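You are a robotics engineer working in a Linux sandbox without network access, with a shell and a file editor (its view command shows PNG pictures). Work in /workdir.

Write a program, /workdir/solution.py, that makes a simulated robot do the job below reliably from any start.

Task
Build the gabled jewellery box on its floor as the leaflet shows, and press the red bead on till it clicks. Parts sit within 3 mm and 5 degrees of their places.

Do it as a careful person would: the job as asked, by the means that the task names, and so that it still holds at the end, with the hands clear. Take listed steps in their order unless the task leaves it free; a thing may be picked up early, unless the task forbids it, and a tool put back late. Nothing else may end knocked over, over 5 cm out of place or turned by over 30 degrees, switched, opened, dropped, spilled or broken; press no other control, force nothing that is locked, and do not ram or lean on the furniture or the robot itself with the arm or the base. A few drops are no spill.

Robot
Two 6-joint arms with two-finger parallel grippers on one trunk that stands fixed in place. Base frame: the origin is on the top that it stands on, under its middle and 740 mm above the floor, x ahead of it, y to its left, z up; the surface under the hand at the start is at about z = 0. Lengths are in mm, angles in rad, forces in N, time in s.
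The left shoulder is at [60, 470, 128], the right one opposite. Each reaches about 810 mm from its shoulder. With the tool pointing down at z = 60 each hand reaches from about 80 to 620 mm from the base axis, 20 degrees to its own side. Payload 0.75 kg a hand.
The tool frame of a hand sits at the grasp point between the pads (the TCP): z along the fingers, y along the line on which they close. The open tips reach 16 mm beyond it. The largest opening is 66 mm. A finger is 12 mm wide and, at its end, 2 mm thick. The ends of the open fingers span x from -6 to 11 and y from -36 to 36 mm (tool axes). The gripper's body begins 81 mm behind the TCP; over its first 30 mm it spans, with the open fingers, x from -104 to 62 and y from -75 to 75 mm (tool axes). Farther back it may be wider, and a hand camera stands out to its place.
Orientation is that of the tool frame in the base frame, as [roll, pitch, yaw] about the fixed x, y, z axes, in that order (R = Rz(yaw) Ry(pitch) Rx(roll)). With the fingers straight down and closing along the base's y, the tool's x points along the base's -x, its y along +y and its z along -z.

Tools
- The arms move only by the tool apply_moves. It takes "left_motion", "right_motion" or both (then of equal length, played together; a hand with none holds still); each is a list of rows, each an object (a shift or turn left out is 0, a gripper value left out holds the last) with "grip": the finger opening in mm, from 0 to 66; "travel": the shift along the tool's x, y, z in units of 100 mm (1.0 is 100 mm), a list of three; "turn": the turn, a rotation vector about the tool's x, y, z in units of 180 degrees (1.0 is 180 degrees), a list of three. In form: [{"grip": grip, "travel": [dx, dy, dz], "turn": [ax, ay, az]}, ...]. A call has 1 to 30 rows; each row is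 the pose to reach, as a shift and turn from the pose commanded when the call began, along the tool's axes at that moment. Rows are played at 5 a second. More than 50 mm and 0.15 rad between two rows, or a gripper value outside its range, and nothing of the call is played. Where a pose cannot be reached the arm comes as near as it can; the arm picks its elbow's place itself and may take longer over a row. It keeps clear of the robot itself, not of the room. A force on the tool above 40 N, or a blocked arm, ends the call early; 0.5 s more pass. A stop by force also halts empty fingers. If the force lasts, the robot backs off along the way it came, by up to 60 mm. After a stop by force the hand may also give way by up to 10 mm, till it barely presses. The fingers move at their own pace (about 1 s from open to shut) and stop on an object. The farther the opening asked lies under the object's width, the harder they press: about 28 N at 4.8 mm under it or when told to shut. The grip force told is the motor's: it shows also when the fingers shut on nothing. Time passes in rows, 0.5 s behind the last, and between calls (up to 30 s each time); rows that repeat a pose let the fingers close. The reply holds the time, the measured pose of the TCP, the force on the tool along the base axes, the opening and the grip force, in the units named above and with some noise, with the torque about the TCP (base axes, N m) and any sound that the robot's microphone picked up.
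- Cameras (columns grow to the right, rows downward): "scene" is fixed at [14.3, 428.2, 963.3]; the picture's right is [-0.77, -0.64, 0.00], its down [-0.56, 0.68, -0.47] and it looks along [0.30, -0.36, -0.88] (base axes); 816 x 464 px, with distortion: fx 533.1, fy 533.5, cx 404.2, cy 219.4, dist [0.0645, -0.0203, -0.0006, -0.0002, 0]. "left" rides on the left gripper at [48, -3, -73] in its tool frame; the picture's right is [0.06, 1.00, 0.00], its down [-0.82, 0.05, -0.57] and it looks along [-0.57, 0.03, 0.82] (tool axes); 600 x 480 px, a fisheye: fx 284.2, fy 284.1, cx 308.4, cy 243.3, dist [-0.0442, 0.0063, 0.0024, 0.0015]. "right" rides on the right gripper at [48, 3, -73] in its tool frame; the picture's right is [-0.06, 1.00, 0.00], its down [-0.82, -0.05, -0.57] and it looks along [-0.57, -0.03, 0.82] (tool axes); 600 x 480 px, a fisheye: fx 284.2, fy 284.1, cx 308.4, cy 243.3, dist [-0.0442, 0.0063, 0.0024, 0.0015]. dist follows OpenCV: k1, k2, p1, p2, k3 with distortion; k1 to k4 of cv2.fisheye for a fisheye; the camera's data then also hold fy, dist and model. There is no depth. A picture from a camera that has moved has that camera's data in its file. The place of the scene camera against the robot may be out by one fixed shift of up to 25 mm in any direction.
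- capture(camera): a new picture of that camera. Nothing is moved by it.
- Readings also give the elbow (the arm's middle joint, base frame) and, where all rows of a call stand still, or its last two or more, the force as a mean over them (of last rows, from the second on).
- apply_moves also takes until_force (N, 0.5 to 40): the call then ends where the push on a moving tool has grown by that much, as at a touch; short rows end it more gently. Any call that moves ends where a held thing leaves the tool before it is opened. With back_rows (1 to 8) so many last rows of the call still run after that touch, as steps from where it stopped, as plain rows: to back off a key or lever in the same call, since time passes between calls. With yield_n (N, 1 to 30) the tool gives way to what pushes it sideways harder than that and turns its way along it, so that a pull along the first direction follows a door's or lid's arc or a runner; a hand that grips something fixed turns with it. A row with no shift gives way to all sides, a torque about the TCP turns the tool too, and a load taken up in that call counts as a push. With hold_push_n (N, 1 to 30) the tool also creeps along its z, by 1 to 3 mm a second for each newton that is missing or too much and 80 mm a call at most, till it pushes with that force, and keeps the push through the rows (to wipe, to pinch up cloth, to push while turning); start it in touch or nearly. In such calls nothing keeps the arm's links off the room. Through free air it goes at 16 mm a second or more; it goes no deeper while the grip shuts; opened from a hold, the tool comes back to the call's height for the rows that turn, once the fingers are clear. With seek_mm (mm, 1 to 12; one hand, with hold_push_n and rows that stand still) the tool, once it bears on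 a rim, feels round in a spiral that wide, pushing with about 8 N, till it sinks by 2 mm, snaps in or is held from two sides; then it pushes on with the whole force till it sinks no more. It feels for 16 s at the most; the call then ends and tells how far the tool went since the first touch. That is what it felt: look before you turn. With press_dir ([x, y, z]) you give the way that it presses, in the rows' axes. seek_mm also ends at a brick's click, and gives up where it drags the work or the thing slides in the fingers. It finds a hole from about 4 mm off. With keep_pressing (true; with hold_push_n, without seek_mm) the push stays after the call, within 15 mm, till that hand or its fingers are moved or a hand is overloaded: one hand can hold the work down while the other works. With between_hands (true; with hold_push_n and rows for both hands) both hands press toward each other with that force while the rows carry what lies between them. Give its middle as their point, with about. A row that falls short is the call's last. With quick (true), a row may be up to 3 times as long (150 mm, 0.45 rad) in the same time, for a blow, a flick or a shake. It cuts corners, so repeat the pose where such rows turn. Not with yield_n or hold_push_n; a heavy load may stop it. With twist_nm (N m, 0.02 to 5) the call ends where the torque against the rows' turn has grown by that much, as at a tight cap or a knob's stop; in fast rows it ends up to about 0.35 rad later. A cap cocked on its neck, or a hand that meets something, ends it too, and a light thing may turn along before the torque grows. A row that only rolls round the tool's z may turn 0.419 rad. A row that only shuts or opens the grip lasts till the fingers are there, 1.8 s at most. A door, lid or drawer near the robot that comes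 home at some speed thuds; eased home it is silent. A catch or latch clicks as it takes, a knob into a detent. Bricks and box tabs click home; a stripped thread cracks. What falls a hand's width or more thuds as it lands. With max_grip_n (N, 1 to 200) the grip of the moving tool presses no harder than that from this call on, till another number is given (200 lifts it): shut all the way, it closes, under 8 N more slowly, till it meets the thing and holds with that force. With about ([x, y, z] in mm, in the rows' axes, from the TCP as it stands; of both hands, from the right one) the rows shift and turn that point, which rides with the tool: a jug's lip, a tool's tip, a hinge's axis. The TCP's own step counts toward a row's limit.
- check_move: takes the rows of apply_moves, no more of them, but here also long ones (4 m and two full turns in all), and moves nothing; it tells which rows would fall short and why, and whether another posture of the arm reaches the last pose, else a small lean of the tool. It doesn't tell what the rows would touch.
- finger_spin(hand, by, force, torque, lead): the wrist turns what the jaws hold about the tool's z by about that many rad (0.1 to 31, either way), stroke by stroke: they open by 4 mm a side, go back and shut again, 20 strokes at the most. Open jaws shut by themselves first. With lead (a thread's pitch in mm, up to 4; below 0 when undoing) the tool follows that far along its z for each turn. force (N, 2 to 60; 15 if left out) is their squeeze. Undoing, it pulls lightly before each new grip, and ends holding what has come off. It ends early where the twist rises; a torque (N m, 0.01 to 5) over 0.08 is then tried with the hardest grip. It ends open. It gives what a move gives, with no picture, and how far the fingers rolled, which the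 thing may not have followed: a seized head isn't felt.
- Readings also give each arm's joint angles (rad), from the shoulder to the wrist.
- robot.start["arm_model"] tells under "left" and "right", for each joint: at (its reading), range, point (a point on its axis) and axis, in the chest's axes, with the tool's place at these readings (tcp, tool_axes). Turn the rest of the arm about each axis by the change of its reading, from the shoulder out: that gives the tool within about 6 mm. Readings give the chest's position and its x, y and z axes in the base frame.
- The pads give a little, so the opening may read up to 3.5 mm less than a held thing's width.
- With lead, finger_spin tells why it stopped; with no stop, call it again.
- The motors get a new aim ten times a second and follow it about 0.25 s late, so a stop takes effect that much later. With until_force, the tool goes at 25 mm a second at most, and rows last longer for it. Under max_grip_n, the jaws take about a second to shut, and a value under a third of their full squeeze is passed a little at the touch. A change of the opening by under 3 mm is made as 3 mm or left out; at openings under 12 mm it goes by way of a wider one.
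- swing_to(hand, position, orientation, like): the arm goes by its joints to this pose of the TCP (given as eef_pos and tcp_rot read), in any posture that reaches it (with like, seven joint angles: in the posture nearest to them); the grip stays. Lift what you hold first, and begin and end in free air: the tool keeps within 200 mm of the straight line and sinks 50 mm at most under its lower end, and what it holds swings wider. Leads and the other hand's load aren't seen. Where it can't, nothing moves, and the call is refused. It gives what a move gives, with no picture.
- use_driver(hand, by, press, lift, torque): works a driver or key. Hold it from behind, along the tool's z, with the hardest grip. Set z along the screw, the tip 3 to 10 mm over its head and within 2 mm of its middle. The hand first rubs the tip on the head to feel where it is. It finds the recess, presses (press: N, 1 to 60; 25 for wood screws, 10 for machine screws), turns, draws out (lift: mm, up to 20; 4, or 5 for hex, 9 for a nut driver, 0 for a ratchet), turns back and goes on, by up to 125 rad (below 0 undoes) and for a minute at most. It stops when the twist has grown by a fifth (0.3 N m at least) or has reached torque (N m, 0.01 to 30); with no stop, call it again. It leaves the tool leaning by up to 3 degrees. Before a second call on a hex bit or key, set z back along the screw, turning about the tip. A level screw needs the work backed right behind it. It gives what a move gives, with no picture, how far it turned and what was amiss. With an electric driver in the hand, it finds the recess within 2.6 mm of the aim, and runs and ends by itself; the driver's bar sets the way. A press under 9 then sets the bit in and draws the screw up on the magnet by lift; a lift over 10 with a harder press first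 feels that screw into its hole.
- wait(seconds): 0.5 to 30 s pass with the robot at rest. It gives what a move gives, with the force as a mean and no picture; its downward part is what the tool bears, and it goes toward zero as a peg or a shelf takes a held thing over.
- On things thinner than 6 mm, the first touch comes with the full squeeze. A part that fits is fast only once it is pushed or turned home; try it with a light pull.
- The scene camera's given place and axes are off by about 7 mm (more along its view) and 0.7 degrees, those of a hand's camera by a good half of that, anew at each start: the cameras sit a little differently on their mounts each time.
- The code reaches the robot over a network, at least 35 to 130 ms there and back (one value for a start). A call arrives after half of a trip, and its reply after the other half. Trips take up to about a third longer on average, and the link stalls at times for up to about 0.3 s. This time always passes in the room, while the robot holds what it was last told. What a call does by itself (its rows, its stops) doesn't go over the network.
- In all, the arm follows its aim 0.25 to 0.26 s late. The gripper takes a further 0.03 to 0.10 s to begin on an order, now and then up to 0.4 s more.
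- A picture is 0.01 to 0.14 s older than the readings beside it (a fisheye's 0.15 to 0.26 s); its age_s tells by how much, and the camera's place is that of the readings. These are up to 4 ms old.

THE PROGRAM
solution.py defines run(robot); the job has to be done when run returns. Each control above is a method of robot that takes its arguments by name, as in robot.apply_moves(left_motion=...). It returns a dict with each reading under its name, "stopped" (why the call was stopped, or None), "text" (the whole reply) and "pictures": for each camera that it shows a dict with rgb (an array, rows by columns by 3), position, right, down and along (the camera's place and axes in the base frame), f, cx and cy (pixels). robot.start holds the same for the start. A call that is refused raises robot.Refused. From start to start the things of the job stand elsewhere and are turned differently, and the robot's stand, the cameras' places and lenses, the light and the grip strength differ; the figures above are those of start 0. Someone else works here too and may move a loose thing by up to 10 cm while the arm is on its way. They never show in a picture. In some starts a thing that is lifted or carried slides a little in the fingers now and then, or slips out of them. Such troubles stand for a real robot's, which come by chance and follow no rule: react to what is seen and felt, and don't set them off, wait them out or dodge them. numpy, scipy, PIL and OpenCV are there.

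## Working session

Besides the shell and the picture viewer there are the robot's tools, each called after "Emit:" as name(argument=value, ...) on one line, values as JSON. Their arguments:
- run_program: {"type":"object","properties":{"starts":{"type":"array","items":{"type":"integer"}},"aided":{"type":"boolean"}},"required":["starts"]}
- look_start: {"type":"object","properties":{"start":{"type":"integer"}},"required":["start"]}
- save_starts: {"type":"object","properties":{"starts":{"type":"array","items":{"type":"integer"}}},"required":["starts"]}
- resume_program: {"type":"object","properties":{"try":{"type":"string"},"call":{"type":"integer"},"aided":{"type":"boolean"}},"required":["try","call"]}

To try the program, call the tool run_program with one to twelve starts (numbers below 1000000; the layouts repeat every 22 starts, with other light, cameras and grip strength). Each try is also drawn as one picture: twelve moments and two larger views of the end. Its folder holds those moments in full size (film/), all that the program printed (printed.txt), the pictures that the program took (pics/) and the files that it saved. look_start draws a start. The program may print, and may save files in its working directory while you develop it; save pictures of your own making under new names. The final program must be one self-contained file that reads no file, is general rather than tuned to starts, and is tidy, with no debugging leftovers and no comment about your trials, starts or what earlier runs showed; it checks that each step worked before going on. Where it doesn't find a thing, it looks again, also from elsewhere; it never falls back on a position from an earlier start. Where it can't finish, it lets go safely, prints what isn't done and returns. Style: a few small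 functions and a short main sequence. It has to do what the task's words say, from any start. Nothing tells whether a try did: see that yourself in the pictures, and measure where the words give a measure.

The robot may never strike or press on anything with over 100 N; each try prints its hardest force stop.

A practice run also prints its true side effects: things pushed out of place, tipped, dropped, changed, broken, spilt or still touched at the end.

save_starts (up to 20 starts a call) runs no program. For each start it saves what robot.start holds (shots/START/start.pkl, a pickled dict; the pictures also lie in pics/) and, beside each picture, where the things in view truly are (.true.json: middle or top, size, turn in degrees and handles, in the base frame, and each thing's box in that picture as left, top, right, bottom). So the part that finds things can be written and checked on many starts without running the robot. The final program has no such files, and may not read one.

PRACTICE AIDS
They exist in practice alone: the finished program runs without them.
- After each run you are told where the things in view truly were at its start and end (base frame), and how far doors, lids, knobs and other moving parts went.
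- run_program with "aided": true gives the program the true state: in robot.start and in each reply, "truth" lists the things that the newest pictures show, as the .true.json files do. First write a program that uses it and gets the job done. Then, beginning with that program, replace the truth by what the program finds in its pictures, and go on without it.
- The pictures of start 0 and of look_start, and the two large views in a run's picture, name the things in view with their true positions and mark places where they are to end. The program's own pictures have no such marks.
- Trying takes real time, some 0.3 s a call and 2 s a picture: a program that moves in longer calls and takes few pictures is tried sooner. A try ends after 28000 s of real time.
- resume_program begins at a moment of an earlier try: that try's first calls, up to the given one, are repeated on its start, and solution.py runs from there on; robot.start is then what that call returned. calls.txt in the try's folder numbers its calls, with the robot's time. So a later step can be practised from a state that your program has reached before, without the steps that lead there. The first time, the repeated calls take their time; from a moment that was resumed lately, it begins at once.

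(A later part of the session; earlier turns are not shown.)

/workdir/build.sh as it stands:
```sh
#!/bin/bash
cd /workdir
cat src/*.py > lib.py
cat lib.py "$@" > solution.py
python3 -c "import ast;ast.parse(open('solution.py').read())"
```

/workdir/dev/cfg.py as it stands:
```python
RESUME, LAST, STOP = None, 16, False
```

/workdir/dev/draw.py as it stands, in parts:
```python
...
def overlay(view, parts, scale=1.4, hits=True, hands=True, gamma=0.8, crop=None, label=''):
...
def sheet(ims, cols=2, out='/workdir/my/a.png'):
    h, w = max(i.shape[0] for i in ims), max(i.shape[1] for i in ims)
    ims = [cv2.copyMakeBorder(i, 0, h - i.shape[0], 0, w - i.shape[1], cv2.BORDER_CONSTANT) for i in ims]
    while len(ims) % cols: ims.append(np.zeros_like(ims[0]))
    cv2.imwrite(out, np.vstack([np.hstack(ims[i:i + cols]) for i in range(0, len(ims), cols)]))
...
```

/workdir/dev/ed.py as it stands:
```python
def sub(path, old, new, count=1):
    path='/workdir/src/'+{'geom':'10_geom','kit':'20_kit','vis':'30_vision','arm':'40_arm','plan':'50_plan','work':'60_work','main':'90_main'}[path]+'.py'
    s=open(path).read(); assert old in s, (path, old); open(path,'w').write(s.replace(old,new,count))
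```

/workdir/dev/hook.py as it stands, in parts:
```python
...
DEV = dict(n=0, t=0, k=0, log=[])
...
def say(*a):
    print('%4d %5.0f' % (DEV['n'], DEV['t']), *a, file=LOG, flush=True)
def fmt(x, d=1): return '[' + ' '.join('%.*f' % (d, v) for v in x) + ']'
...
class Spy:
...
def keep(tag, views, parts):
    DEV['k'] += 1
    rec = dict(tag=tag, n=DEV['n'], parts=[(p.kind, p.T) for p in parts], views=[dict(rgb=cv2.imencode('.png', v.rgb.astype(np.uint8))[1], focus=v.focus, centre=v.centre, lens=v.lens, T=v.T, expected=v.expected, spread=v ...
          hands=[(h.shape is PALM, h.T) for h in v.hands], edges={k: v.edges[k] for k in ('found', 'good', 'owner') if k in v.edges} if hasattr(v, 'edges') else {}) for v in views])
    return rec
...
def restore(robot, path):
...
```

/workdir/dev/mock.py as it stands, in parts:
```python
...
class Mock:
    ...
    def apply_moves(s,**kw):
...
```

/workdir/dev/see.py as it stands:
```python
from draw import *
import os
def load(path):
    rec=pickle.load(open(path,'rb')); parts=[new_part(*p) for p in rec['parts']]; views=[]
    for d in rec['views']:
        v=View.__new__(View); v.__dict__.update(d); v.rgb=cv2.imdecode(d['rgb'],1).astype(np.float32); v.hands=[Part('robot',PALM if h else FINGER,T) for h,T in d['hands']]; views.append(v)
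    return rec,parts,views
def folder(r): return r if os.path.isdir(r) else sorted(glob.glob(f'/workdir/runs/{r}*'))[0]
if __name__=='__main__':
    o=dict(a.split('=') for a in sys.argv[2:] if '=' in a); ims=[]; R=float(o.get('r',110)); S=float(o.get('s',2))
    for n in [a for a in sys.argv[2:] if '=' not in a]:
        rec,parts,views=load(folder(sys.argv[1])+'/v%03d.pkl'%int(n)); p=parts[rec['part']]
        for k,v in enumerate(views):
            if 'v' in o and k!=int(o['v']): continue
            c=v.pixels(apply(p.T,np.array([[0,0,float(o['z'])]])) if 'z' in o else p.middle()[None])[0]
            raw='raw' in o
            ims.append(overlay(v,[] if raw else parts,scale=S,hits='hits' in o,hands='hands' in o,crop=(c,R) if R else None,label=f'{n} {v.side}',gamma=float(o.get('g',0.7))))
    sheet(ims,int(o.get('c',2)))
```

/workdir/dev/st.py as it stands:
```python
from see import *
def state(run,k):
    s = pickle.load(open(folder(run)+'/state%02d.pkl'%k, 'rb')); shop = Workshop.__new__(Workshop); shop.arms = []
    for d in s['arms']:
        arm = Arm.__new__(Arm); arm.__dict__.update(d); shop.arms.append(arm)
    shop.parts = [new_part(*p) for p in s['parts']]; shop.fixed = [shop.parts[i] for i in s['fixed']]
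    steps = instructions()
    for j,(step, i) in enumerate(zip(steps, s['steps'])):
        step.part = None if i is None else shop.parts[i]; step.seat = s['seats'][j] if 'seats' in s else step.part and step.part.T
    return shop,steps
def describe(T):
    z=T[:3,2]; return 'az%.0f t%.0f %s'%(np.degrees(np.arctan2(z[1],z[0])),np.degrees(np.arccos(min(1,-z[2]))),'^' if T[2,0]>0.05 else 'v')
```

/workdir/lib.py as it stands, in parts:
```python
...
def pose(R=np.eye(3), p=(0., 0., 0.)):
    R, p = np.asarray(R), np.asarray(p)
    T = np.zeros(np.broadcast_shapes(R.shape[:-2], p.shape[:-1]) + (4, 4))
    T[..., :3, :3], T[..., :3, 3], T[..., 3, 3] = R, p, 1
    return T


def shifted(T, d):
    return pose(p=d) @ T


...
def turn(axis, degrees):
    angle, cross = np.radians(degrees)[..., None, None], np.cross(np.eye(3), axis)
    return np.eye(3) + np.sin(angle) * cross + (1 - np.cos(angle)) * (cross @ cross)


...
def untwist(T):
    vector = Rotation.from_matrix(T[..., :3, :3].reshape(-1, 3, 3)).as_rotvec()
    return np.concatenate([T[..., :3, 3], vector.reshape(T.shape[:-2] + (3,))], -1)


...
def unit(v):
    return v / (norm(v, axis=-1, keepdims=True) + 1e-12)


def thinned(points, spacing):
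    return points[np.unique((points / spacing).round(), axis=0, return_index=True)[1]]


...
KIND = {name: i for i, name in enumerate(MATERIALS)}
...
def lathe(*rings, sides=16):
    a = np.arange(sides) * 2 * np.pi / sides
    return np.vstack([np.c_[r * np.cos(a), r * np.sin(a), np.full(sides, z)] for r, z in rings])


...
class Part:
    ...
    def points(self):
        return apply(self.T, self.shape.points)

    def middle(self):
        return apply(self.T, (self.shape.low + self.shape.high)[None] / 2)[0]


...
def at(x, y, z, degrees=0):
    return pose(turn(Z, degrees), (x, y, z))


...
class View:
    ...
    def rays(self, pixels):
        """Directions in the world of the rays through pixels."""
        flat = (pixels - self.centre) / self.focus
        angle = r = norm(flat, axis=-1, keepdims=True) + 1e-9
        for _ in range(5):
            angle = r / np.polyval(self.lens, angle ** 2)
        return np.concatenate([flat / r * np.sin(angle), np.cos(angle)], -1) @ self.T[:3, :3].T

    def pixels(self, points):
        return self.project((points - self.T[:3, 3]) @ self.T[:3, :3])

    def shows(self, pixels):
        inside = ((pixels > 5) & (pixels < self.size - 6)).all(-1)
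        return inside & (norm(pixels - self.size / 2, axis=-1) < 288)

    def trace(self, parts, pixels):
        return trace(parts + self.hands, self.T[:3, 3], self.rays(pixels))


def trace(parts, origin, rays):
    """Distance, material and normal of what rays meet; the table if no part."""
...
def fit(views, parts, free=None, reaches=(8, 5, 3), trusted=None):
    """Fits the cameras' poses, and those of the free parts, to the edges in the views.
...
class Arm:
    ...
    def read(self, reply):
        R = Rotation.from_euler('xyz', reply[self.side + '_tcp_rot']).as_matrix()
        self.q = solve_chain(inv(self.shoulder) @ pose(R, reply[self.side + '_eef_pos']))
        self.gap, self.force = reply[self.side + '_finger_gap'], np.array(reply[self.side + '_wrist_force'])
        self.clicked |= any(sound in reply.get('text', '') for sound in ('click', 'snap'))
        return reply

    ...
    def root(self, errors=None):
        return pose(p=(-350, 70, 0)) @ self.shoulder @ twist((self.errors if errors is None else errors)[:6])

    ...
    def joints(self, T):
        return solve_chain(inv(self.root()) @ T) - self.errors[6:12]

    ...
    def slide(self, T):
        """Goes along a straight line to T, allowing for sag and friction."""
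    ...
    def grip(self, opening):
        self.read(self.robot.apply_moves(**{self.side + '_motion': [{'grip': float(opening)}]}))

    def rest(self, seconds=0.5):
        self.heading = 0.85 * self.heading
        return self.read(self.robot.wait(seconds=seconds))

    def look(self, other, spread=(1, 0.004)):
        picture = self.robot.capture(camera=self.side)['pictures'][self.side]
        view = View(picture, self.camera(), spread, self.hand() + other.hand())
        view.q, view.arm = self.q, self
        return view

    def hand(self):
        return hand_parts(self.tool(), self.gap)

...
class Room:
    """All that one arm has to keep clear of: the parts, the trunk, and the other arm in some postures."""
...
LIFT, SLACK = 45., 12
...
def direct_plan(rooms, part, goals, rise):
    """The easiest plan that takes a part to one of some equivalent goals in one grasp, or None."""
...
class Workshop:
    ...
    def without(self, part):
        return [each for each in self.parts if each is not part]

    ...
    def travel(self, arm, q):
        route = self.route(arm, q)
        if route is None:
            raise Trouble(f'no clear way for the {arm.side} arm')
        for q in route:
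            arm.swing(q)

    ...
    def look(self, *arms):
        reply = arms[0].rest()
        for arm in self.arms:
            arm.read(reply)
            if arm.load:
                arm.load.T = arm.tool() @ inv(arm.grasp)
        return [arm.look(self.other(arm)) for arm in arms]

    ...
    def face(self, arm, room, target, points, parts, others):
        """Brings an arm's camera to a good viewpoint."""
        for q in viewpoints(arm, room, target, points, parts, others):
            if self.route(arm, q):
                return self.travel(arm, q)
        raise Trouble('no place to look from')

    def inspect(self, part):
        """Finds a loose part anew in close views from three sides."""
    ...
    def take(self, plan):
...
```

```bash
cd /workdir && SKIP=xxx W=170 dev/lg 030_start12 15 16 | head -48; for s in 5 6; do W=170 dev/lg 030_start$s 15 16 | head -16; done
```

```text
877 STEP 15 bead
879 grip l 66 gap 66.0 moved [-0.0 -0.2 0.1][-0.0 0.1 -0.1]
889 v161 INSPECT q0.58 [-207.4 302.5 8.7] [0.99 0.09 0.05] gain 464/0 cpu 329
889 TAKE bead left [-215 302 8] az-174 t12 -> [0 0 170] az-90 t75 cost 2.67 cpu 329
890 grip l 28 gap 27.9 moved [-0.2 0.5 -0.1][0.0 -0.0 0.1]
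893 v162 q0.52 d1.2/0.5  0.62/0.4
894 slide l miss [-1.0 0.8 -0.1][0.0 -0.0 0.2] F [1 0 2] gap 27.9
895 slide l miss [0.2 -1.1 -0.2][0.0 -0.0 0.1] F [2 0 6] gap 27.9
896 grip l 0 gap 14.3 moved [-0.3 1.2 -0.0][0.3 0.1 -0.0]
897 slide l miss [0.1 -0.4 -0.4][-0.1 -0.1 -0.3] F [-0 -0 -5] gap 14.3
897 REFUSED swing_to it found no way there; nothing moved
901 watch [-195 -33 228] az10 t65
904 v163 q-1.00 d0.0/0.0 [1.6 -0.4 29.1][-0.1 -0.6 0.1] 0.49/1.0 0.78/1.0
904 TROUBLE Lost('the bead is not where it was') [1 6 223] [-109 -19 238]
905 grip l 0 gap 14.3 moved [0.4 -0.0 0.0][-0.0 0.0 0.0]
906 slide l miss [-1.8 0.8 -2.0][0.3 0.2 -0.4] F [0 -0 -4] gap 14.3
908 watch [-195 -31 228] az10 t65
911 v164 q-1.00 d0.0/0.0 [0.5 0.8 27.4][0.2 0.0 -0.0] 0.45/1.0 0.77/1.0
911 TROUBLE Lost('the bead is not where it was') [0 7 222] [-109 -18 239]
912 grip l 0 gap 14.3 moved [0.1 0.3 -0.9][0.1 0.1 0.1]
913 slide l miss [-0.6 0.4 1.1][0.1 -0.1 -0.2] F [-1 1 -4] gap 14.3
915 watch [-195 -30 228] az10 t65
918 v165 q-1.00 d0.0/0.0 [1.2 0.7 26.7][0.4 -0.0 0.1] 0.41/0.9 0.80/1.2
918 TROUBLE Lost('the bead is not where it was') [1 7 221] [-109 -18 239]
919 grip l 0 gap 14.3 moved [-0.0 0.4 -0.8][0.0 0.1 -0.0]
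920 slide l miss [-2.0 1.2 -0.2][-0.3 -0.3 -0.2] F [-0 -0 -3] gap 14.3
922 watch [-196 -31 227] az11 t65
925 v166 q-1.00 d0.0/0.0 [1.7 0.9 25.9][0.2 -0.2 0.2] 0.51/0.8 0.78/1.1
925 TROUBLE Lost('the bead is not where it was') [1 7 220] [-109 -19 238]
926 grip l 0 gap 14.3 moved [-0.1 0.1 -0.7][0.1 0.1 -0.0]
927 slide l miss [-0.0 0.7 0.9][0.2 0.1 0.1] F [0 -0 -5] gap 14.3
929 watch [-195 -33 227] az10 t65
932 v167 q-1.00 d0.0/0.0 [1.1 1.4 27.0][0.2 -0.3 0.1] 0.48/1.0 0.78/1.3
932 TROUBLE Lost('the bead is not where it was') [1 8 221] [-108 -20 238]
933 grip l 0 gap 14.3 moved [-0.1 0.0 -0.8][0.1 0.0 0.1]
934 slide l miss [-1.2 0.1 -0.3][-0.2 0.1 -0.3] F [1 -0 -4] gap 14.3
936 watch [-195 -34 227] az10 t65
939 v168 q-1.00 d0.0/0.0 [0.8 0.9 26.4][0.2 -0.0 0.1] 0.47/0.8 0.77/1.1
939 TROUBLE Lost('the bead is not where it was') [1 7 221] [-108 -21 239]
940 grip l 0 gap 14.3 moved [-0.1 0.1 -0.5][0.1 0.1 0.0]
941 slide l miss [0.6 -0.2 0.2][0.1 -0.1 0.1] F [-0 0 -4] gap 14.3
943 watch [-194 -34 228] az10 t65
946 v169 q-1.00 d0.0/0.0 [0.6 1.3 27.4][0.3 -0.1 0.1] 0.47/1.1 0.77/1.0
946 TROUBLE Lost('the bead is not where it was') [0 7 222] [-108 -21 240]
947 grip l 0 gap 14.3 moved [-0.1 -0.0 -0.8][0.1 0.1 -0.1]
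948 slide l miss [-0.8 -0.7 -0.8][0.1 -0.2 -0.3] F [0 -0 -4] gap 14.3
950 watch [-194 -33 229] az10 t65
953 v170 q-1.00 d0.0/0.0 [-0.4 1.1 25.7][0.3 -0.3 -0.1] 0.51/0.6 0.77/1.2
871 STEP 15 bead
883 v159 INSPECT q0.75 [-120.4 409.2 21.5] [-0.00 -0.00 1.00] gain 424/0 cpu 330
883 TAKE bead left [-120 409 14] az-116 t45 -> [0 0 170] az-90 t45 cost 1.32 cpu 331
888 v160 q0.56 d0.4/0.3  0.66/0.6
898 v161 q0.47 d0.6/0.5 [-0.6 -1.1 28.2][0.5 -0.6 -0.3] 0.79/1.2 0.86/0.6
902 v162 q0.43 d0.2/0.0 [2.7 -0.9 17.6][-0.4 0.0 0.7] 0.80/1.1 0.85/0.6
906 v163 q0.41 d0.2/0.0 [-0.1 0.4 2.1][-0.2 0.1 0.6] 0.80/1.3 0.85/0.6
907 sink [-0.0 -0.0 -7.1] F [1 -1 3]
910 v164 q0.34 d0.1/0.3 [0.3 1.2 -3.4][-0.0 0.0 0.6] 0.74/1.3 0.81/0.5
912 bear 6 F [2 -1 4] moved [-0.2 0.6 -4.5][0.4 -0.2 -0.2] gap 14.8 False
914 bear 10 F [2 -2 10] moved [0.4 -0.3 -0.5][-0.2 0.1 0.2] gap 14.8 False
915 >> apply_moves None left joints allow a turn about the tool's z of: [2.094, -3.84] | heard: snap
916 bear 14 F [-3 2 12] moved [0.1 0.1 -1.0][0.1 0.0 0.1] gap 14.8 True
918 bear 8 F [2 -2 10] moved [-0.2 0.2 0.2][0.1 -0.0 -0.2] gap 14.8 True
920 bear 2 F [2 -2 2] moved [1.0 -0.3 0.8][-0.2 -0.0 0.3] gap 14.8 True
923 v165 q-1.00 d0.0/0.0 [1.5 1.6 -8.6][0.2 -0.1 0.8] 0.69/1.6 0.82/0.6
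860 STEP 15 bead
873 v158 INSPECT q0.75 [-90.2 177.2 21.8] [-0.00 -0.00 1.00] gain 466/0 cpu 322
873 TAKE bead left [-90 177 14] az-7 t40 -> [0 0 170] az-90 t40 cost 1.23 cpu 323
877 v159 q0.67 d0.7/0.2  0.82/0.7
888 v160 q0.46 d0.9/0.1 [-0.2 -0.2 27.0][0.1 -0.2 -0.3] 0.75/1.5 0.83/1.1
892 v161 q0.47 d0.2/0.0 [7.8 1.5 15.4][-0.3 -0.2 1.0] 0.74/1.2 0.83/1.0
896 v162 q0.46 d0.2/0.0 [-0.7 -0.0 8.8][0.3 0.2 -0.0] 0.76/1.4 0.82/1.1
900 v163 q0.46 d0.1/0.0 [-0.1 2.0 0.7][0.4 0.2 -0.1] 0.73/1.4 0.84/1.1
904 v164 q0.46 d0.4/0.1 [-0.2 -0.6 7.1][0.1 0.0 -0.1] 0.76/1.5 0.83/1.0
908 v165 q0.34 d0.1/0.0 [0.0 0.6 3.0][0.2 0.1 -0.1] 0.74/1.5 0.81/1.0
909 sink [-0.0 -0.0 -8.0] F [2 -4 2]
912 v166 q0.42 d0.1/0.3 [0.1 1.5 -4.4][0.5 -0.1 -0.3] 0.74/1.3 0.78/0.9
914 bear 6 F [-2 4 1] moved [-0.2 1.0 -3.2][0.4 0.0 -0.1] gap 14.4 False
916 bear 10 F [-1 2 11] moved [-0.0 -0.1 -0.6][0.0 -0.0 -0.1] gap 14.4 False
918 bear 14 F [-2 3 12] moved [-0.1 0.2 -0.2][0.3 0.1 0.0] gap 14.4 False
920 bear 18 F [2 -1 21] moved [0.0 -0.1 -0.5][-0.2 0.0 -0.1] gap 14.4 False
```

```bash
cd /workdir/dev && python3 see.py 030_start12 163 r=40 s=5 c=2 hits=1 && cp ../my/a.png ../my/b.png && python3 see.py 030_start5 161 r=40 s=5 c=2 hits=1 && python3 -c "
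import cv2,numpy as np
cv2.imwrite('../my/a.png',np.hstack([cv2.imread('../my/b.png'),cv2.imread('../my/a.png')]))"
```

```text
(no output)
```

View /workdir/my/a.png

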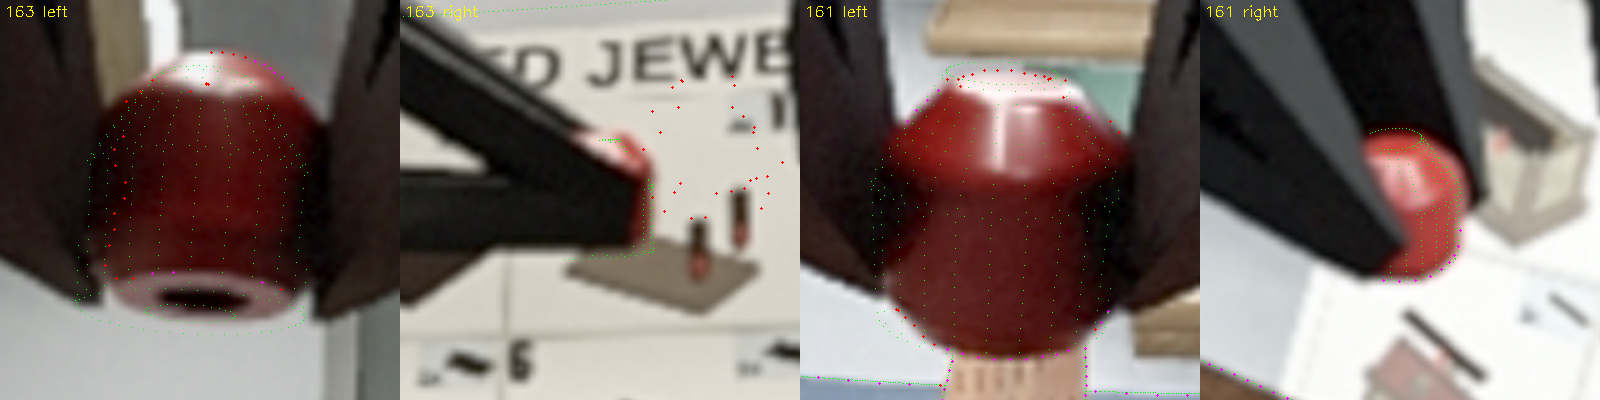

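```bash
cd /workdir/dev && cat refit.py; cat > t11.py <<'EOF'
from see import *
ims=[]
for run,n in [('030_start12',162),('030_start12',163),('030_start12',165),('030_start5',161),('030_start5',164),('030_start6',162),('030_start6',166)]:
    rec,parts,views=load(folder(run)+'/v%03d.pkl'%n)
    for p,(k,T) in zip(parts,rec['before']): p.T=T
    for v in views: v.T=v.expected
    p=parts[rec['part']]; T0=p.T
    free={p:(rec['frame'],rec['spread'])}
    for i,pr in zip(rec['supports'],rec['props']): free[parts[i]]=pr; parts[i].T=pr[0]
    q=fit(views,parts,free,(12,8,5,3),[parts[i] for i in rec['fixed']])
    print(run,n,np.round(q,2),untwist(inv(T0)@p.T),[(v.edges['owner']==v.edges['owner'].max()-len(rec['supports'])).sum() for v in views])
    for v in views: ims.append(overlay(v,[p],scale=4,hits=True,hands=False,crop=(v.pixels(p.middle()[None])[0],38),label=f'{run} {n}',gamma=0.8))
sheet(ims,5)
EOF
python3 t11.py
```

```text
from see import *
def refit(run,n,**kw):
    rec,parts,views=load(folder(run)+'/v%03d.pkl'%n)
    shop=Workshop.__new__(Workshop); shop.parts=[new_part(*p) for p in rec['before']]; shop.fixed=[shop.parts[i] for i in rec['fixed']]
    for v in views: v.T=v.expected
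    p=shop.parts[rec['part']]; sup=[shop.parts[i] for i in rec['supports']]
    try: q=shop.locate(p,views,rec['frame'],rec['spread'],dict(zip(sup,rec['props'])) if 'props' in rec else {s:(at(*np.sign(s.T[:2,3])*[41,80],28,90*round(np.degrees(np.arctan2(s.T[1,0],s.T[0,0]))/90)),PLAY['post']) if s.kind=='post' else (s.T,PLAY[s.kind]) for s in sup})
    except Lost: q=0
    return q,p,sup,shop,views
if __name__=='__main__':
    o=dict(a.split('=') for a in sys.argv[2:] if '=' in a); ims=[]
    for n in [int(a) for a in sys.argv[2:] if '=' not in a]:
        q,p,sup,shop,views=refit(sys.argv[1],n)
        e=lambda p: (p.T[:3,3].round(1).tolist(), np.degrees(Rotation.from_matrix(p.T[:3,:3]).as_euler('xyz')).round(1).tolist())
        print(n,'q%.2f'%q,*e(p),'|',*[e(s) for s in sup], ['%.2f'%v.match for v in views])
        for k,v in enumerate(views):
            if 'v' in o and k!=int(o['v']): continue
            ims.append(overlay(v,shop.parts,scale=float(o.get('s',2)),hits='hits' in o,hands=False,crop=(v.pixels(p.middle()[None])[0],float(o.get('r',120))),label=f'{n} {v.side}',gamma=0.7))
    sheet(ims,int(o.get('c',3)))
030_start12 162 [0.52] [ 0.29 -1.   -0.5   0.01 -0.01 -0.  ] [np.int64(24)]
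030_start12 163 [0.15 0.6 ] [-0.2   0.09 -1.47  0.   -0.   -0.  ] [np.int64(48), np.int64(13)]
030_start12 165 [0.08 0.59] [-0.35  0.03  1.06  0.   -0.    0.  ] [np.int64(43), np.int64(5)]
030_start5 161 [0.47 0.81] [ 0.39  0.03 -0.41 -0.    0.01  0.  ] [np.int64(41), np.int64(9)]
030_start5 164 [0.34 0.77] [-0.11 -0.06 -0.06 -0.    0.01 -0.  ] [np.int64(40), np.int64(8)]
030_start6 162 [0.46 0.78] [ 0.01  0.12 -0.1  -0.   -0.    0.  ] [np.int64(39), np.int64(10)]
030_start6 166 [0.42 0.69] [ 0.06 -0.12  0.    0.   -0.   -0.  ] [np.int64(36), np.int64(7)]
```

View /workdir/my/a.png

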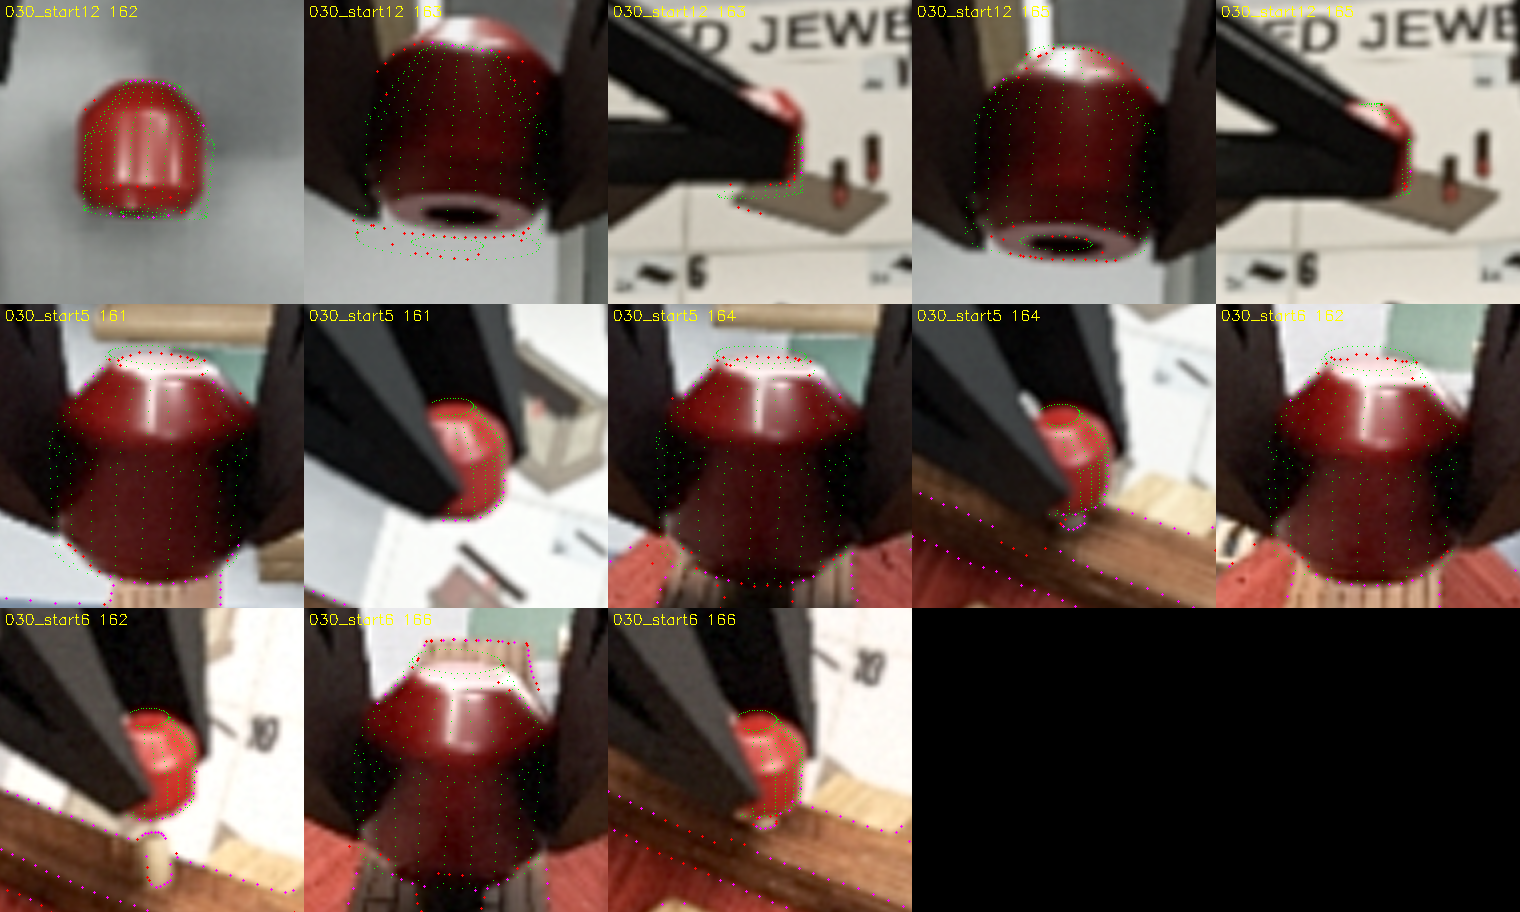

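```bash
cd /workdir/dev && cat > t12.py <<'EOF'
from see import *
for run,ns in [('030_start12',(161,162,165)),('030_start5',(159,160,161)),('030_start6',(158,159,162)),('030_start3',())]:
  for n in ns:
    rec,parts,views=load(folder(run)+'/v%03d.pkl'%n); p=parts[rec['part']]
    for v in views:
        c=v.pixels(p.middle()[None])[0]; px=(np.mgrid[-40:41,-40:41].reshape(2,-1).T+c).round(); px=px[v.shows(px)]
        d,k,nn=v.trace(parts,px); d2=trace([p],v.T[:3,3],v.rays(px))[0]; own=(np.abs(d-d2)<1e-6)&(k==KIND['red'])
        rgb=v.rgb[px[:,1].astype(int),px[:,0].astype(int)]
        print(run,n,v.side,*['%s:%s'%(name,np.median(rgb[own&m],0) if (own&m).sum()>10 else '-') for name,m in (('side',nn[:,2]<0.2),('mid',(nn[:,2]>0.2)&(nn[:,2]<0.8)),('top',nn[:,2]>0.8))])
EOF
python3 t12.py
```

```text
030_start12 161 left side:[45. 16. 14.] mid:[112.  21.  15.] top:[164.5  58.   52. ]
030_start12 161 left side:[53. 12.  9.] mid:[109.5  33.   28.5] top:[130.  41.  36.]
030_start12 161 left side:[38.  8.  7.] mid:[79. 15. 11.] top:[125.5  31.   26. ]
030_start12 162 left side:[82. 63. 60.] mid:[109.  23.  19.] top:[156.  62.  56.]
030_start12 165 left side:[37.  5.  4.] mid:[54.  9.  7.] top:-
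030_start12 165 right side:[90. 67. 53.] mid:[194. 104.  95.] top:-
030_start5 159 left side:[56.  8. 10.] mid:[179.  53.  51.] top:[200.  90.  88.]
030_start5 159 left side:[43. 10. 11.] mid:[87.  21.5 20. ] top:[165.  60.  58.]
030_start5 159 left side:[58.  7.  8.] mid:[150.  40.  38.] top:[162.5 128.  131. ]
030_start5 160 left side:[36.  7.  8.] mid:[112.  26.  24.] top:[202. 129. 138.]
030_start5 161 left side:[51.  9.  8.] mid:[96. 14. 12.] top:[171. 165. 167.]
030_start5 161 right side:[145.5  37.   34. ] mid:[195.5  76.   70.5] top:[100.5  20.   17.5]
030_start6 158 left side:[35.  5.  6.] mid:[189.5  57.   52.5] top:[215.5 104.  105.5]
030_start6 158 left side:[54.  7.  9.] mid:[201.  57.  51.] top:[240.  140.5 139.5]
030_start6 158 left side:[91. 19. 22.] mid:[173.   41.5  38. ] top:[210.   87.   83.5]
030_start6 159 left side:[60.  8.  9.] mid:[195.  52.  46.] top:[227.  80.  73.]
030_start6 162 left side:[54. 11.  9.] mid:[95. 14. 12.] top:[222. 208. 207.]
030_start6 162 right side:[183.  38.  29.] mid:[231.  84.  73.] top:[159.  36.  28.]
```

```bash
cd /workdir/dev && python3 - <<'EOF'
from ed import sub
sub('geom',"""             'paper': [(170""","""             'ruby': [(185, 55, 50), (58, 10, 10)],
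             'paper': [(170""")
sub('kit',"return [('red', lathe((7.5, 0)","return [('ruby', lathe((7.5, 0)")
EOF
cd .. && ./build.sh dev/cfg.py dev/hook.py && cd dev && python3 t11.py
```

```text
030_start12 162 [0.44] [ 0.29 -0.09 -0.58  0.   -0.01 -0.  ] [np.int64(20)]
030_start12 163 [0.12 0.64] [-0.09  0.06 -1.5   0.   -0.   -0.  ] [np.int64(48), np.int64(13)]
030_start12 165 [0.09 0.59] [-0.09  0.05 -1.52  0.   -0.   -0.  ] [np.int64(48), np.int64(13)]
030_start5 161 [0.38 0.81] [ 0.34 -0.   -0.4  -0.    0.01  0.  ] [np.int64(44), np.int64(15)]
030_start5 164 [0.21 0.78] [-0.11 -0.13  0.05  0.    0.    0.  ] [np.int64(46), np.int64(7)]
030_start6 162 [0.4  0.79] [-0.02  0.18 -0.1  -0.   -0.    0.  ] [np.int64(41), np.int64(17)]
030_start6 166 [0.27 0.7 ] [ 0.11 -0.03  0.03  0.   -0.   -0.  ] [np.int64(36), np.int64(14)]
```

View /workdir/my/a.png

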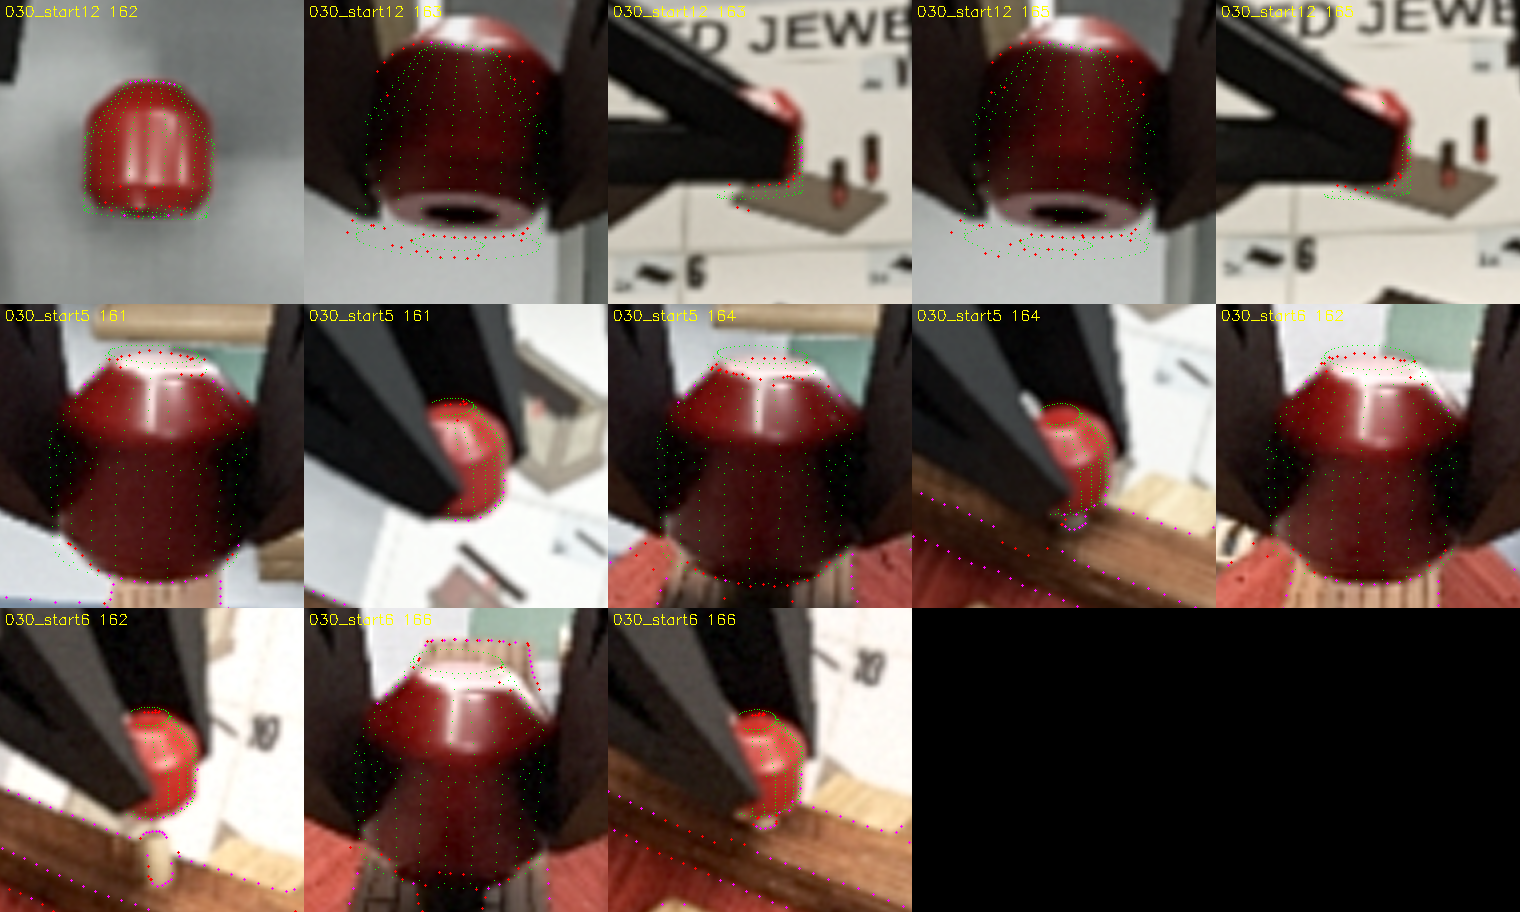

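```bash
cd /workdir/dev && python3 - <<'EOF'
from ed import sub
sub('geom',"""[(185, 55, 50), (58, 10, 10)]""","""[(180, 55, 50), (70, 16, 15)]""")
sub('kit',"""    return [('ruby', lathe((7.5, 0), (8, 9), (3.5, 16), sides=24)), ('dark', lathe((3, -0.02), (3, 1)))]""",
"""    \"\"\"The glossy top shows glare rather than its colour.\"\"\"
    return [('ruby', lathe((7.3, 0), (7.8, 9), (4.6, 14), sides=24)), ('ignored', lathe((4.6, 14), (3.3, 16), sides=12)),
            ('pine', lathe((7.2, -0.01), (7.2, 0.1), sides=24)), ('dark', lathe((3, -0.02), (3, 1)))]""")
EOF
cd .. && ./build.sh dev/cfg.py dev/hook.py && cd dev && python3 t11.py
```

```text
030_start12 162 [0.62] [ 0.11 -1.44 -0.56 -0.01 -0.01  0.  ] [np.int64(24)]
030_start12 163 [0.49 0.64] [ 0.03 -0.17  1.15  0.   -0.    0.  ] [np.int64(61), np.int64(8)]
030_start12 165 [0.5  0.59] [-0.17 -0.15  1.08  0.   -0.    0.  ] [np.int64(61), np.int64(6)]
030_start5 161 [0.67 0.81] [ 0.3   0.22 -0.52 -0.    0.01 -0.  ] [np.int64(22), np.int64(9)]
030_start5 164 [0.38 0.77] [ 0.    0.04  0.05  0.   -0.01  0.  ] [np.int64(25), np.int64(7)]
030_start6 162 [0.68 0.79] [ 0.08  0.11 -0.16 -0.    0.   -0.  ] [np.int64(23), np.int64(10)]
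030_start6 166 [0.62 0.7 ] [ 0.11 -0.26 -0.   -0.01  0.   -0.  ] [np.int64(22), np.int64(7)]
```

View /workdir/my/a.png

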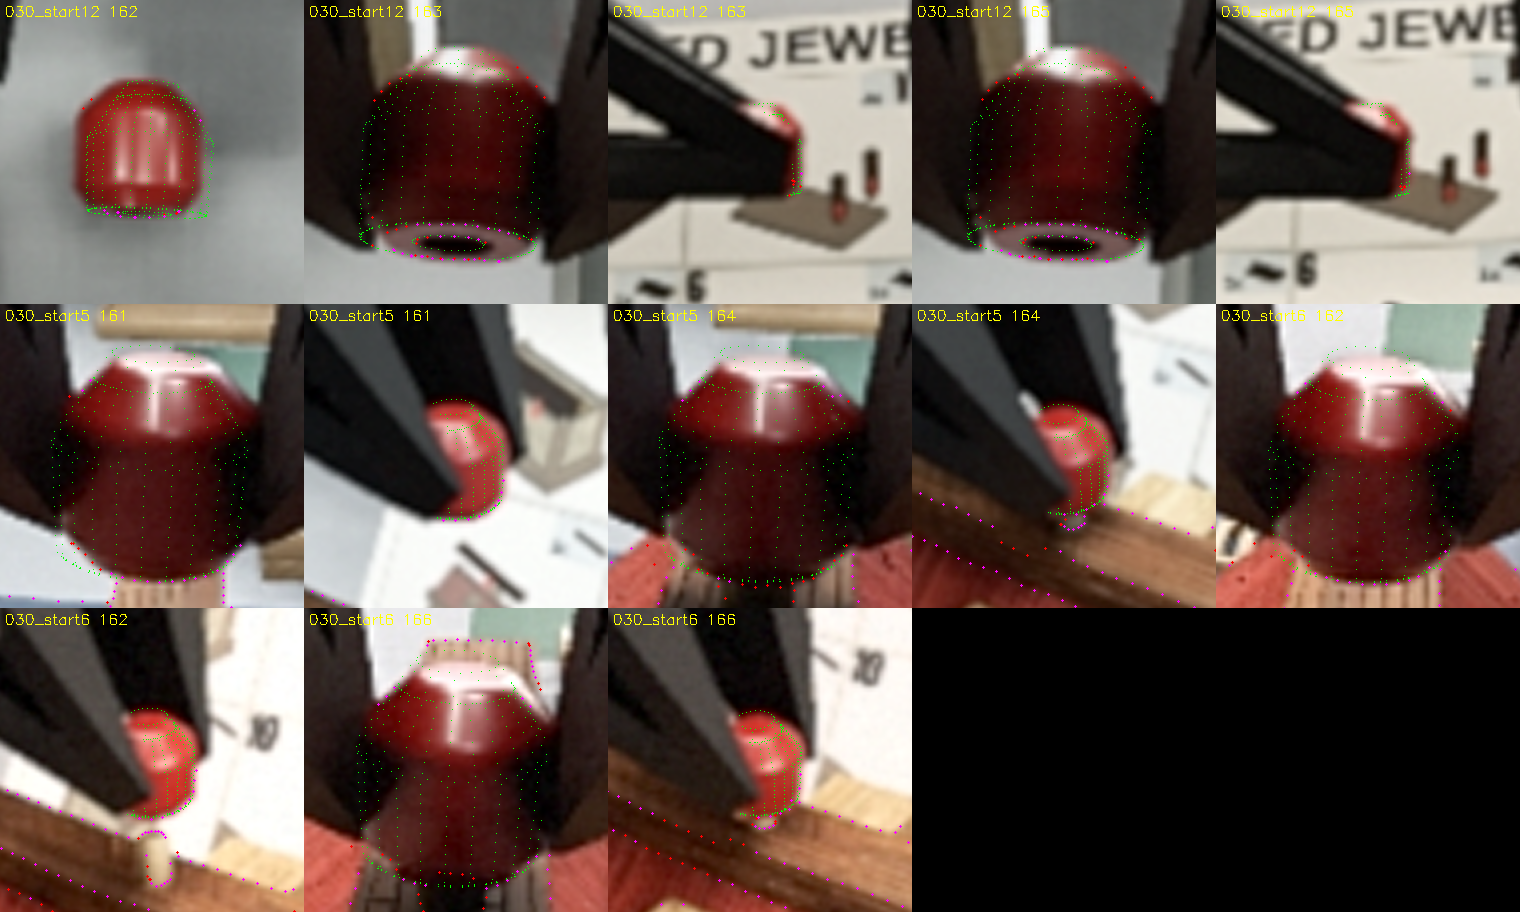

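```bash
cd /workdir/dev && python3 - <<'EOF'
from ed import sub
sub('geom',"""'ignored': [(35, 35, 33), (35, 35, 33)]}""","""'ignored': [(35, 35, 33), (35, 35, 33)],
             'glare': [(190, 70, 65), (70, 16, 15)]}""")
sub('kit',"('ignored', lathe((4.6, 14)","('glare', lathe((4.6, 14)")
EOF
cat x_press.py; cat > t13.py <<'EOF'
from st import *
shop,steps=state('026_start13',0)
for p in shop.parts: print(p.kind,p.middle().round(0),end='; ')
print([a.root()[:3,3] for a in shop.arms])
EOF
cd ..; ./build.sh dev/cfg.py dev/hook.py; cd dev; python3 t13.py; python3 -c "
import json;t=json.load(open('/workdir/shots/13/pics/000_scene.true.json'));print([x for x in t['things'] if 'wall' in x['name']][:2]); print([x['name'] for x in t['things']])"
```

```text
def jac(q):
    T=chain(q)[2]; D=chain(q+1e-5*np.eye(6))[2]
    return np.c_[(D[:,:3,3]-T[:3,3])/1e-5/1000, Rotation.from_matrix(D[:,:3,:3]@T[:3,:3].T).as_rotvec()/1e-5]
def run(robot):
    robot = Spy(robot); shop, steps, first = restore(robot, RESUME); arm = shop.arms[0]
    K = np.array([43, 265, 227, 10.4, 37.1, 10.4])
    arm.grip(0)
    for az, tilt in ((-90, 30), (-30, 40)):
        T = pose(pointing(az, tilt), (0, 0, 28)) @ pose(p=-16 * Z)
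        shop.travel(arm, arm.joints(shifted(T, 40 * Z))); arm.come_down(arm.aim_for(shifted(T, 4 * Z))); arm.sink(-4 * Z)
        base, q0, T0 = arm.aim, arm.q, arm.tool(); J = jac(q0)
        for F in ((0, 0, -5), (0, 0, -10), (0, 0, -15), (0, 0, -20), (0, 0, -25), (3, 0, -25), (-3, 0, -25), (0, 3, -25), (0, -3, -25), (0, 0, -30), (0, 0, -15), (0, 0, 0)):
            F = np.array(F, float); aim = base + J @ np.r_[F, np.cross(T0[:3, 2] * 0.016, F)] / K
            arm.play(np.linspace(arm.aim, aim, 4)[1:]); r = arm.rest()
            tau = jac(arm.q) @ np.r_[arm.force, r['left_ft_torque']]
            say(fmt(F, 0), 'F', fmt(arm.force), 'moved', dpose(T0, arm.tool()), 'd', fmt(np.degrees(arm.aim - arm.q), 2), 'tau', fmt(tau, 2))
        arm.slide(shifted(T, 40 * Z))
board [-15.   0.  14.]; leaflet [218.  15. 135.]; post [-79. 382.  60.]; post [-21. 382.  60.]; post [ 37. 382.  60.]; post [ 95. 382.  60.]; long wall [ -75. -205.   50.]; long wall [-133. -205.   50.]; short wall [ -75. -352.   50.]; short wall [-133. -352.   50.]; gable [  -5. -352.   44.]; gable [  70. -352.   44.]; frame [ 73. 240.  24.]; insert [  77. -205.   38.]; panel [-36. 240.  25.]; panel [-124.  240.   25.]; beam [-199.   35.   11.]; bead [-227.  192.    7.]; [array([-277.96,  538.11,  128.45]), array([-273.12, -397.1 ,  129.44])]
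[{'name': 'long wall', 'centre': [264.0, -275.0, 50.0], 'size': [150.0, 5.0, 75.0], 'yaw': -90.0, 'tilt': 0, 'foot_top_z': [12.0, 87.0], 'box': [426, 272, 458, 358]}, {'name': 'short wall', 'centre': [264.0, -422.0, 50.0], 'size': [72.0, 5.0, 75.0], 'yaw': -90.0, 'tilt': 0, 'foot_top_z': [12.0, 87.0], 'box': [460, 356, 484, 416]}]
['grooved post', 'grooved post', 'grooved post', 'grooved post', 'long wall', 'short wall', 'long wall', 'short wall', 'ring insert', 'eaves frame', 'pointed gable', 'pointed gable', 'roof panel', 'roof panel', 'ridge beam', 'ridge bead']
```

```bash
cd /workdir/dev && cat > x_flat.py <<'EOF'

def shot(shop, tag):
    views = shop.look(*shop.arms); rec = keep(tag, views, shop.parts); rec['part'] = shop.parts.index(DEV['part'])
    pickle.dump(rec, open('v%03d.pkl' % DEV['k'], 'wb')); say('  v%03d' % DEV['k'], tag)
def find(shop, part):
    shop.unsure.append(part)
    try: shop.inspect(part)
    except Lost: say('lost')
def flat_frame(part):
    R = part.T[:3, :3]; u = unit(R[:, 2] * [1, 1, 0]); u = u * np.sign(u[0])
    return pose(np.c_[u, np.cross(Z, u), Z], part.middle())
def down(y, tilt=0, lean=0):
    """tool axes, closing along y, scooping by tilt, leaning about y"""
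    return np.c_[np.cross(y, -Z), y, -Z] @ turn(X, tilt) @ turn(Y, lean)
def run(robot):
    robot = Spy(robot); shop, steps, first = restore(robot, RESUME); arm = shop.arms[1]; left = shop.arms[0]
    part = DEV['part'] = shop.parts[7]
    plan = direct_plan([Room(arm, shop.without(part))], part, at(-150, -20, 13)[None], LIFT)
    shop.take(plan); shop.travel(arm, arm.joints(shifted(plan.goal @ arm.grasp, LIFT * Z))); arm.slide(plan.goal @ arm.grasp)
    arm.slide(plan.goal @ pose(turn(Y, 35)) @ arm.grasp); arm.grip(30); arm.load = shop.in_hand = None; arm.slide(shifted(arm.tool(), 60 * Z))
    part.T = pose(turn(Y, 90), (-148, -20, 14.5)); find(shop, part)
    def watch():
        shop.face(left, Room(left, shop.parts, arm, [arm.q]), part.middle() + 20 * Z, thinned(part.points(), 10), shop.parts + arm.hand(), [])
    # drag
    for move in (at(-10, 25, 0, 20), at(5, -25, 0, -20)):
        F = flat_frame(part); T = F @ pose(down(Y), 2.5 * Z) @ pose(p=(-2, 0, -16))
        arm.grip(55); shop.travel(arm, arm.joints(shifted(T, 40 * Z))); arm.slide(shifted(T, 10 * Z)); arm.slide(shifted(T, -5 * Z)); arm.rest(); say('F', arm.force)
        say('want', fmt((F @ move)[:3, 3]), fmt((F @ move)[:3, 0], 2))
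        arm.slide(F @ move @ inv(F) @ arm.tool()); arm.rest(); say('F', arm.force); arm.slide(shifted(arm.tool(), 45 * Z))
        part.T = F @ move @ inv(F) @ part.T; find(shop, part); say('got', fmt(flat_frame(part)[:3, 3]), fmt(flat_frame(part)[:3, 0], 2))
    # corner pinch
    F = flat_frame(part); b = unit(np.array([1., 1, 0]))
    T = F @ pose(down(np.cross(Z, b)), np.array([-37.5, -75, -2]) + 15 * b) @ pose(p=(-2, 0, -16))
    arm.grip(62); shop.travel(arm, arm.joints(shifted(T, 40 * Z))); watch(); arm.slide(shifted(T, 10 * Z)); arm.slide(T); shot(shop, 'corner open')
    try:
        arm.read(robot.apply_moves(right_motion=[{'grip': 0}], max_grip_n=10)); r = arm.rest(1); say('gap', arm.gap, r['right_grip_force']); shot(shop, 'corner shut')
        if arm.gap > 8:
            arm.slide(shifted(T, 25 * Z)); shot(shop, 'corner lifted'); arm.slide(T)
    except Trouble as t: say(t)
    arm.read(robot.apply_moves(right_motion=[{'grip': 62}], max_grip_n=200)); arm.slide(shifted(T, 45 * Z)); find(shop, part)
    # pivot
    F = flat_frame(part); R = down(X, -15); y0 = F[1, 3]
    say('tool', fmt(R[:, 1], 2), fmt(R[:, 2], 2))
    def tool(x, z, gap): return pose(R, (x, y0, z)) @ pose(p=(-2, gap / 2, -16))
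    x0 = F[0, 3] - 37.5 - 10; gap = 50; arm.grip(gap)
    shop.travel(arm, arm.joints(tool(x0, 55, gap))); watch(); arm.slide(tool(x0, 22, gap)); arm.slide(tool(x0, 13.5, gap)); shot(shop, 'behind')
    try:
        arm.slide(tool(-65.5 - 75 + 4, 13.5, gap)); arm.rest(); say('F', arm.force); shot(shop, 'pushed')
        for th, r in ((10, 71), (20, 71), (30, 71), (40, 71), (50, 69), (60, 66), (70, 62), (78, 58)):
            arm.slide(tool(-66.5 - r * np.cos(np.radians(th)), 13.5 + r * np.sin(np.radians(th)), gap)); shot(shop, 'arc %d' % th)
        arm.grip(25); arm.slide(tool(-80, 66, 25)); shot(shop, 'half'); arm.grip(0); arm.slide(shifted(arm.tool(), 20 * Z)); shot(shop, 'lifted')
    except Trouble as t: say(t)
EOF
python3 - <<'EOF'
import sys; sys.path.insert(0,'/workdir')
from lib import *
y=X; R=np.c_[np.cross(y,-Z),y,-Z]@turn(X,-15); print(R.round(2), np.linalg.det(R))
EOF
```

```text
[[ 0.    0.97  0.26]
 [ 1.    0.    0.  ]
 [ 0.    0.26 -0.97]] 0.9999999999999999
```

```bash
cd /workdir && sed -i 's/R = down(X, -15); y0/R = down(X, -15) @ turn(Z, 180); y0/; s/pose(p=(-2, gap \/ 2, -16))/pose(p=(-2, -gap \/ 2, -16))/' dev/x_flat.py && echo "RESUME, LAST, STOP = '/workdir/runs/026_start13/state00.pkl', 16, False" > dev/cfg.py && ./build.sh dev/cfg.py dev/hook.py dev/x_flat.py && python3 -m py_compile solution.py && echo ok
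```

```text
ok
```

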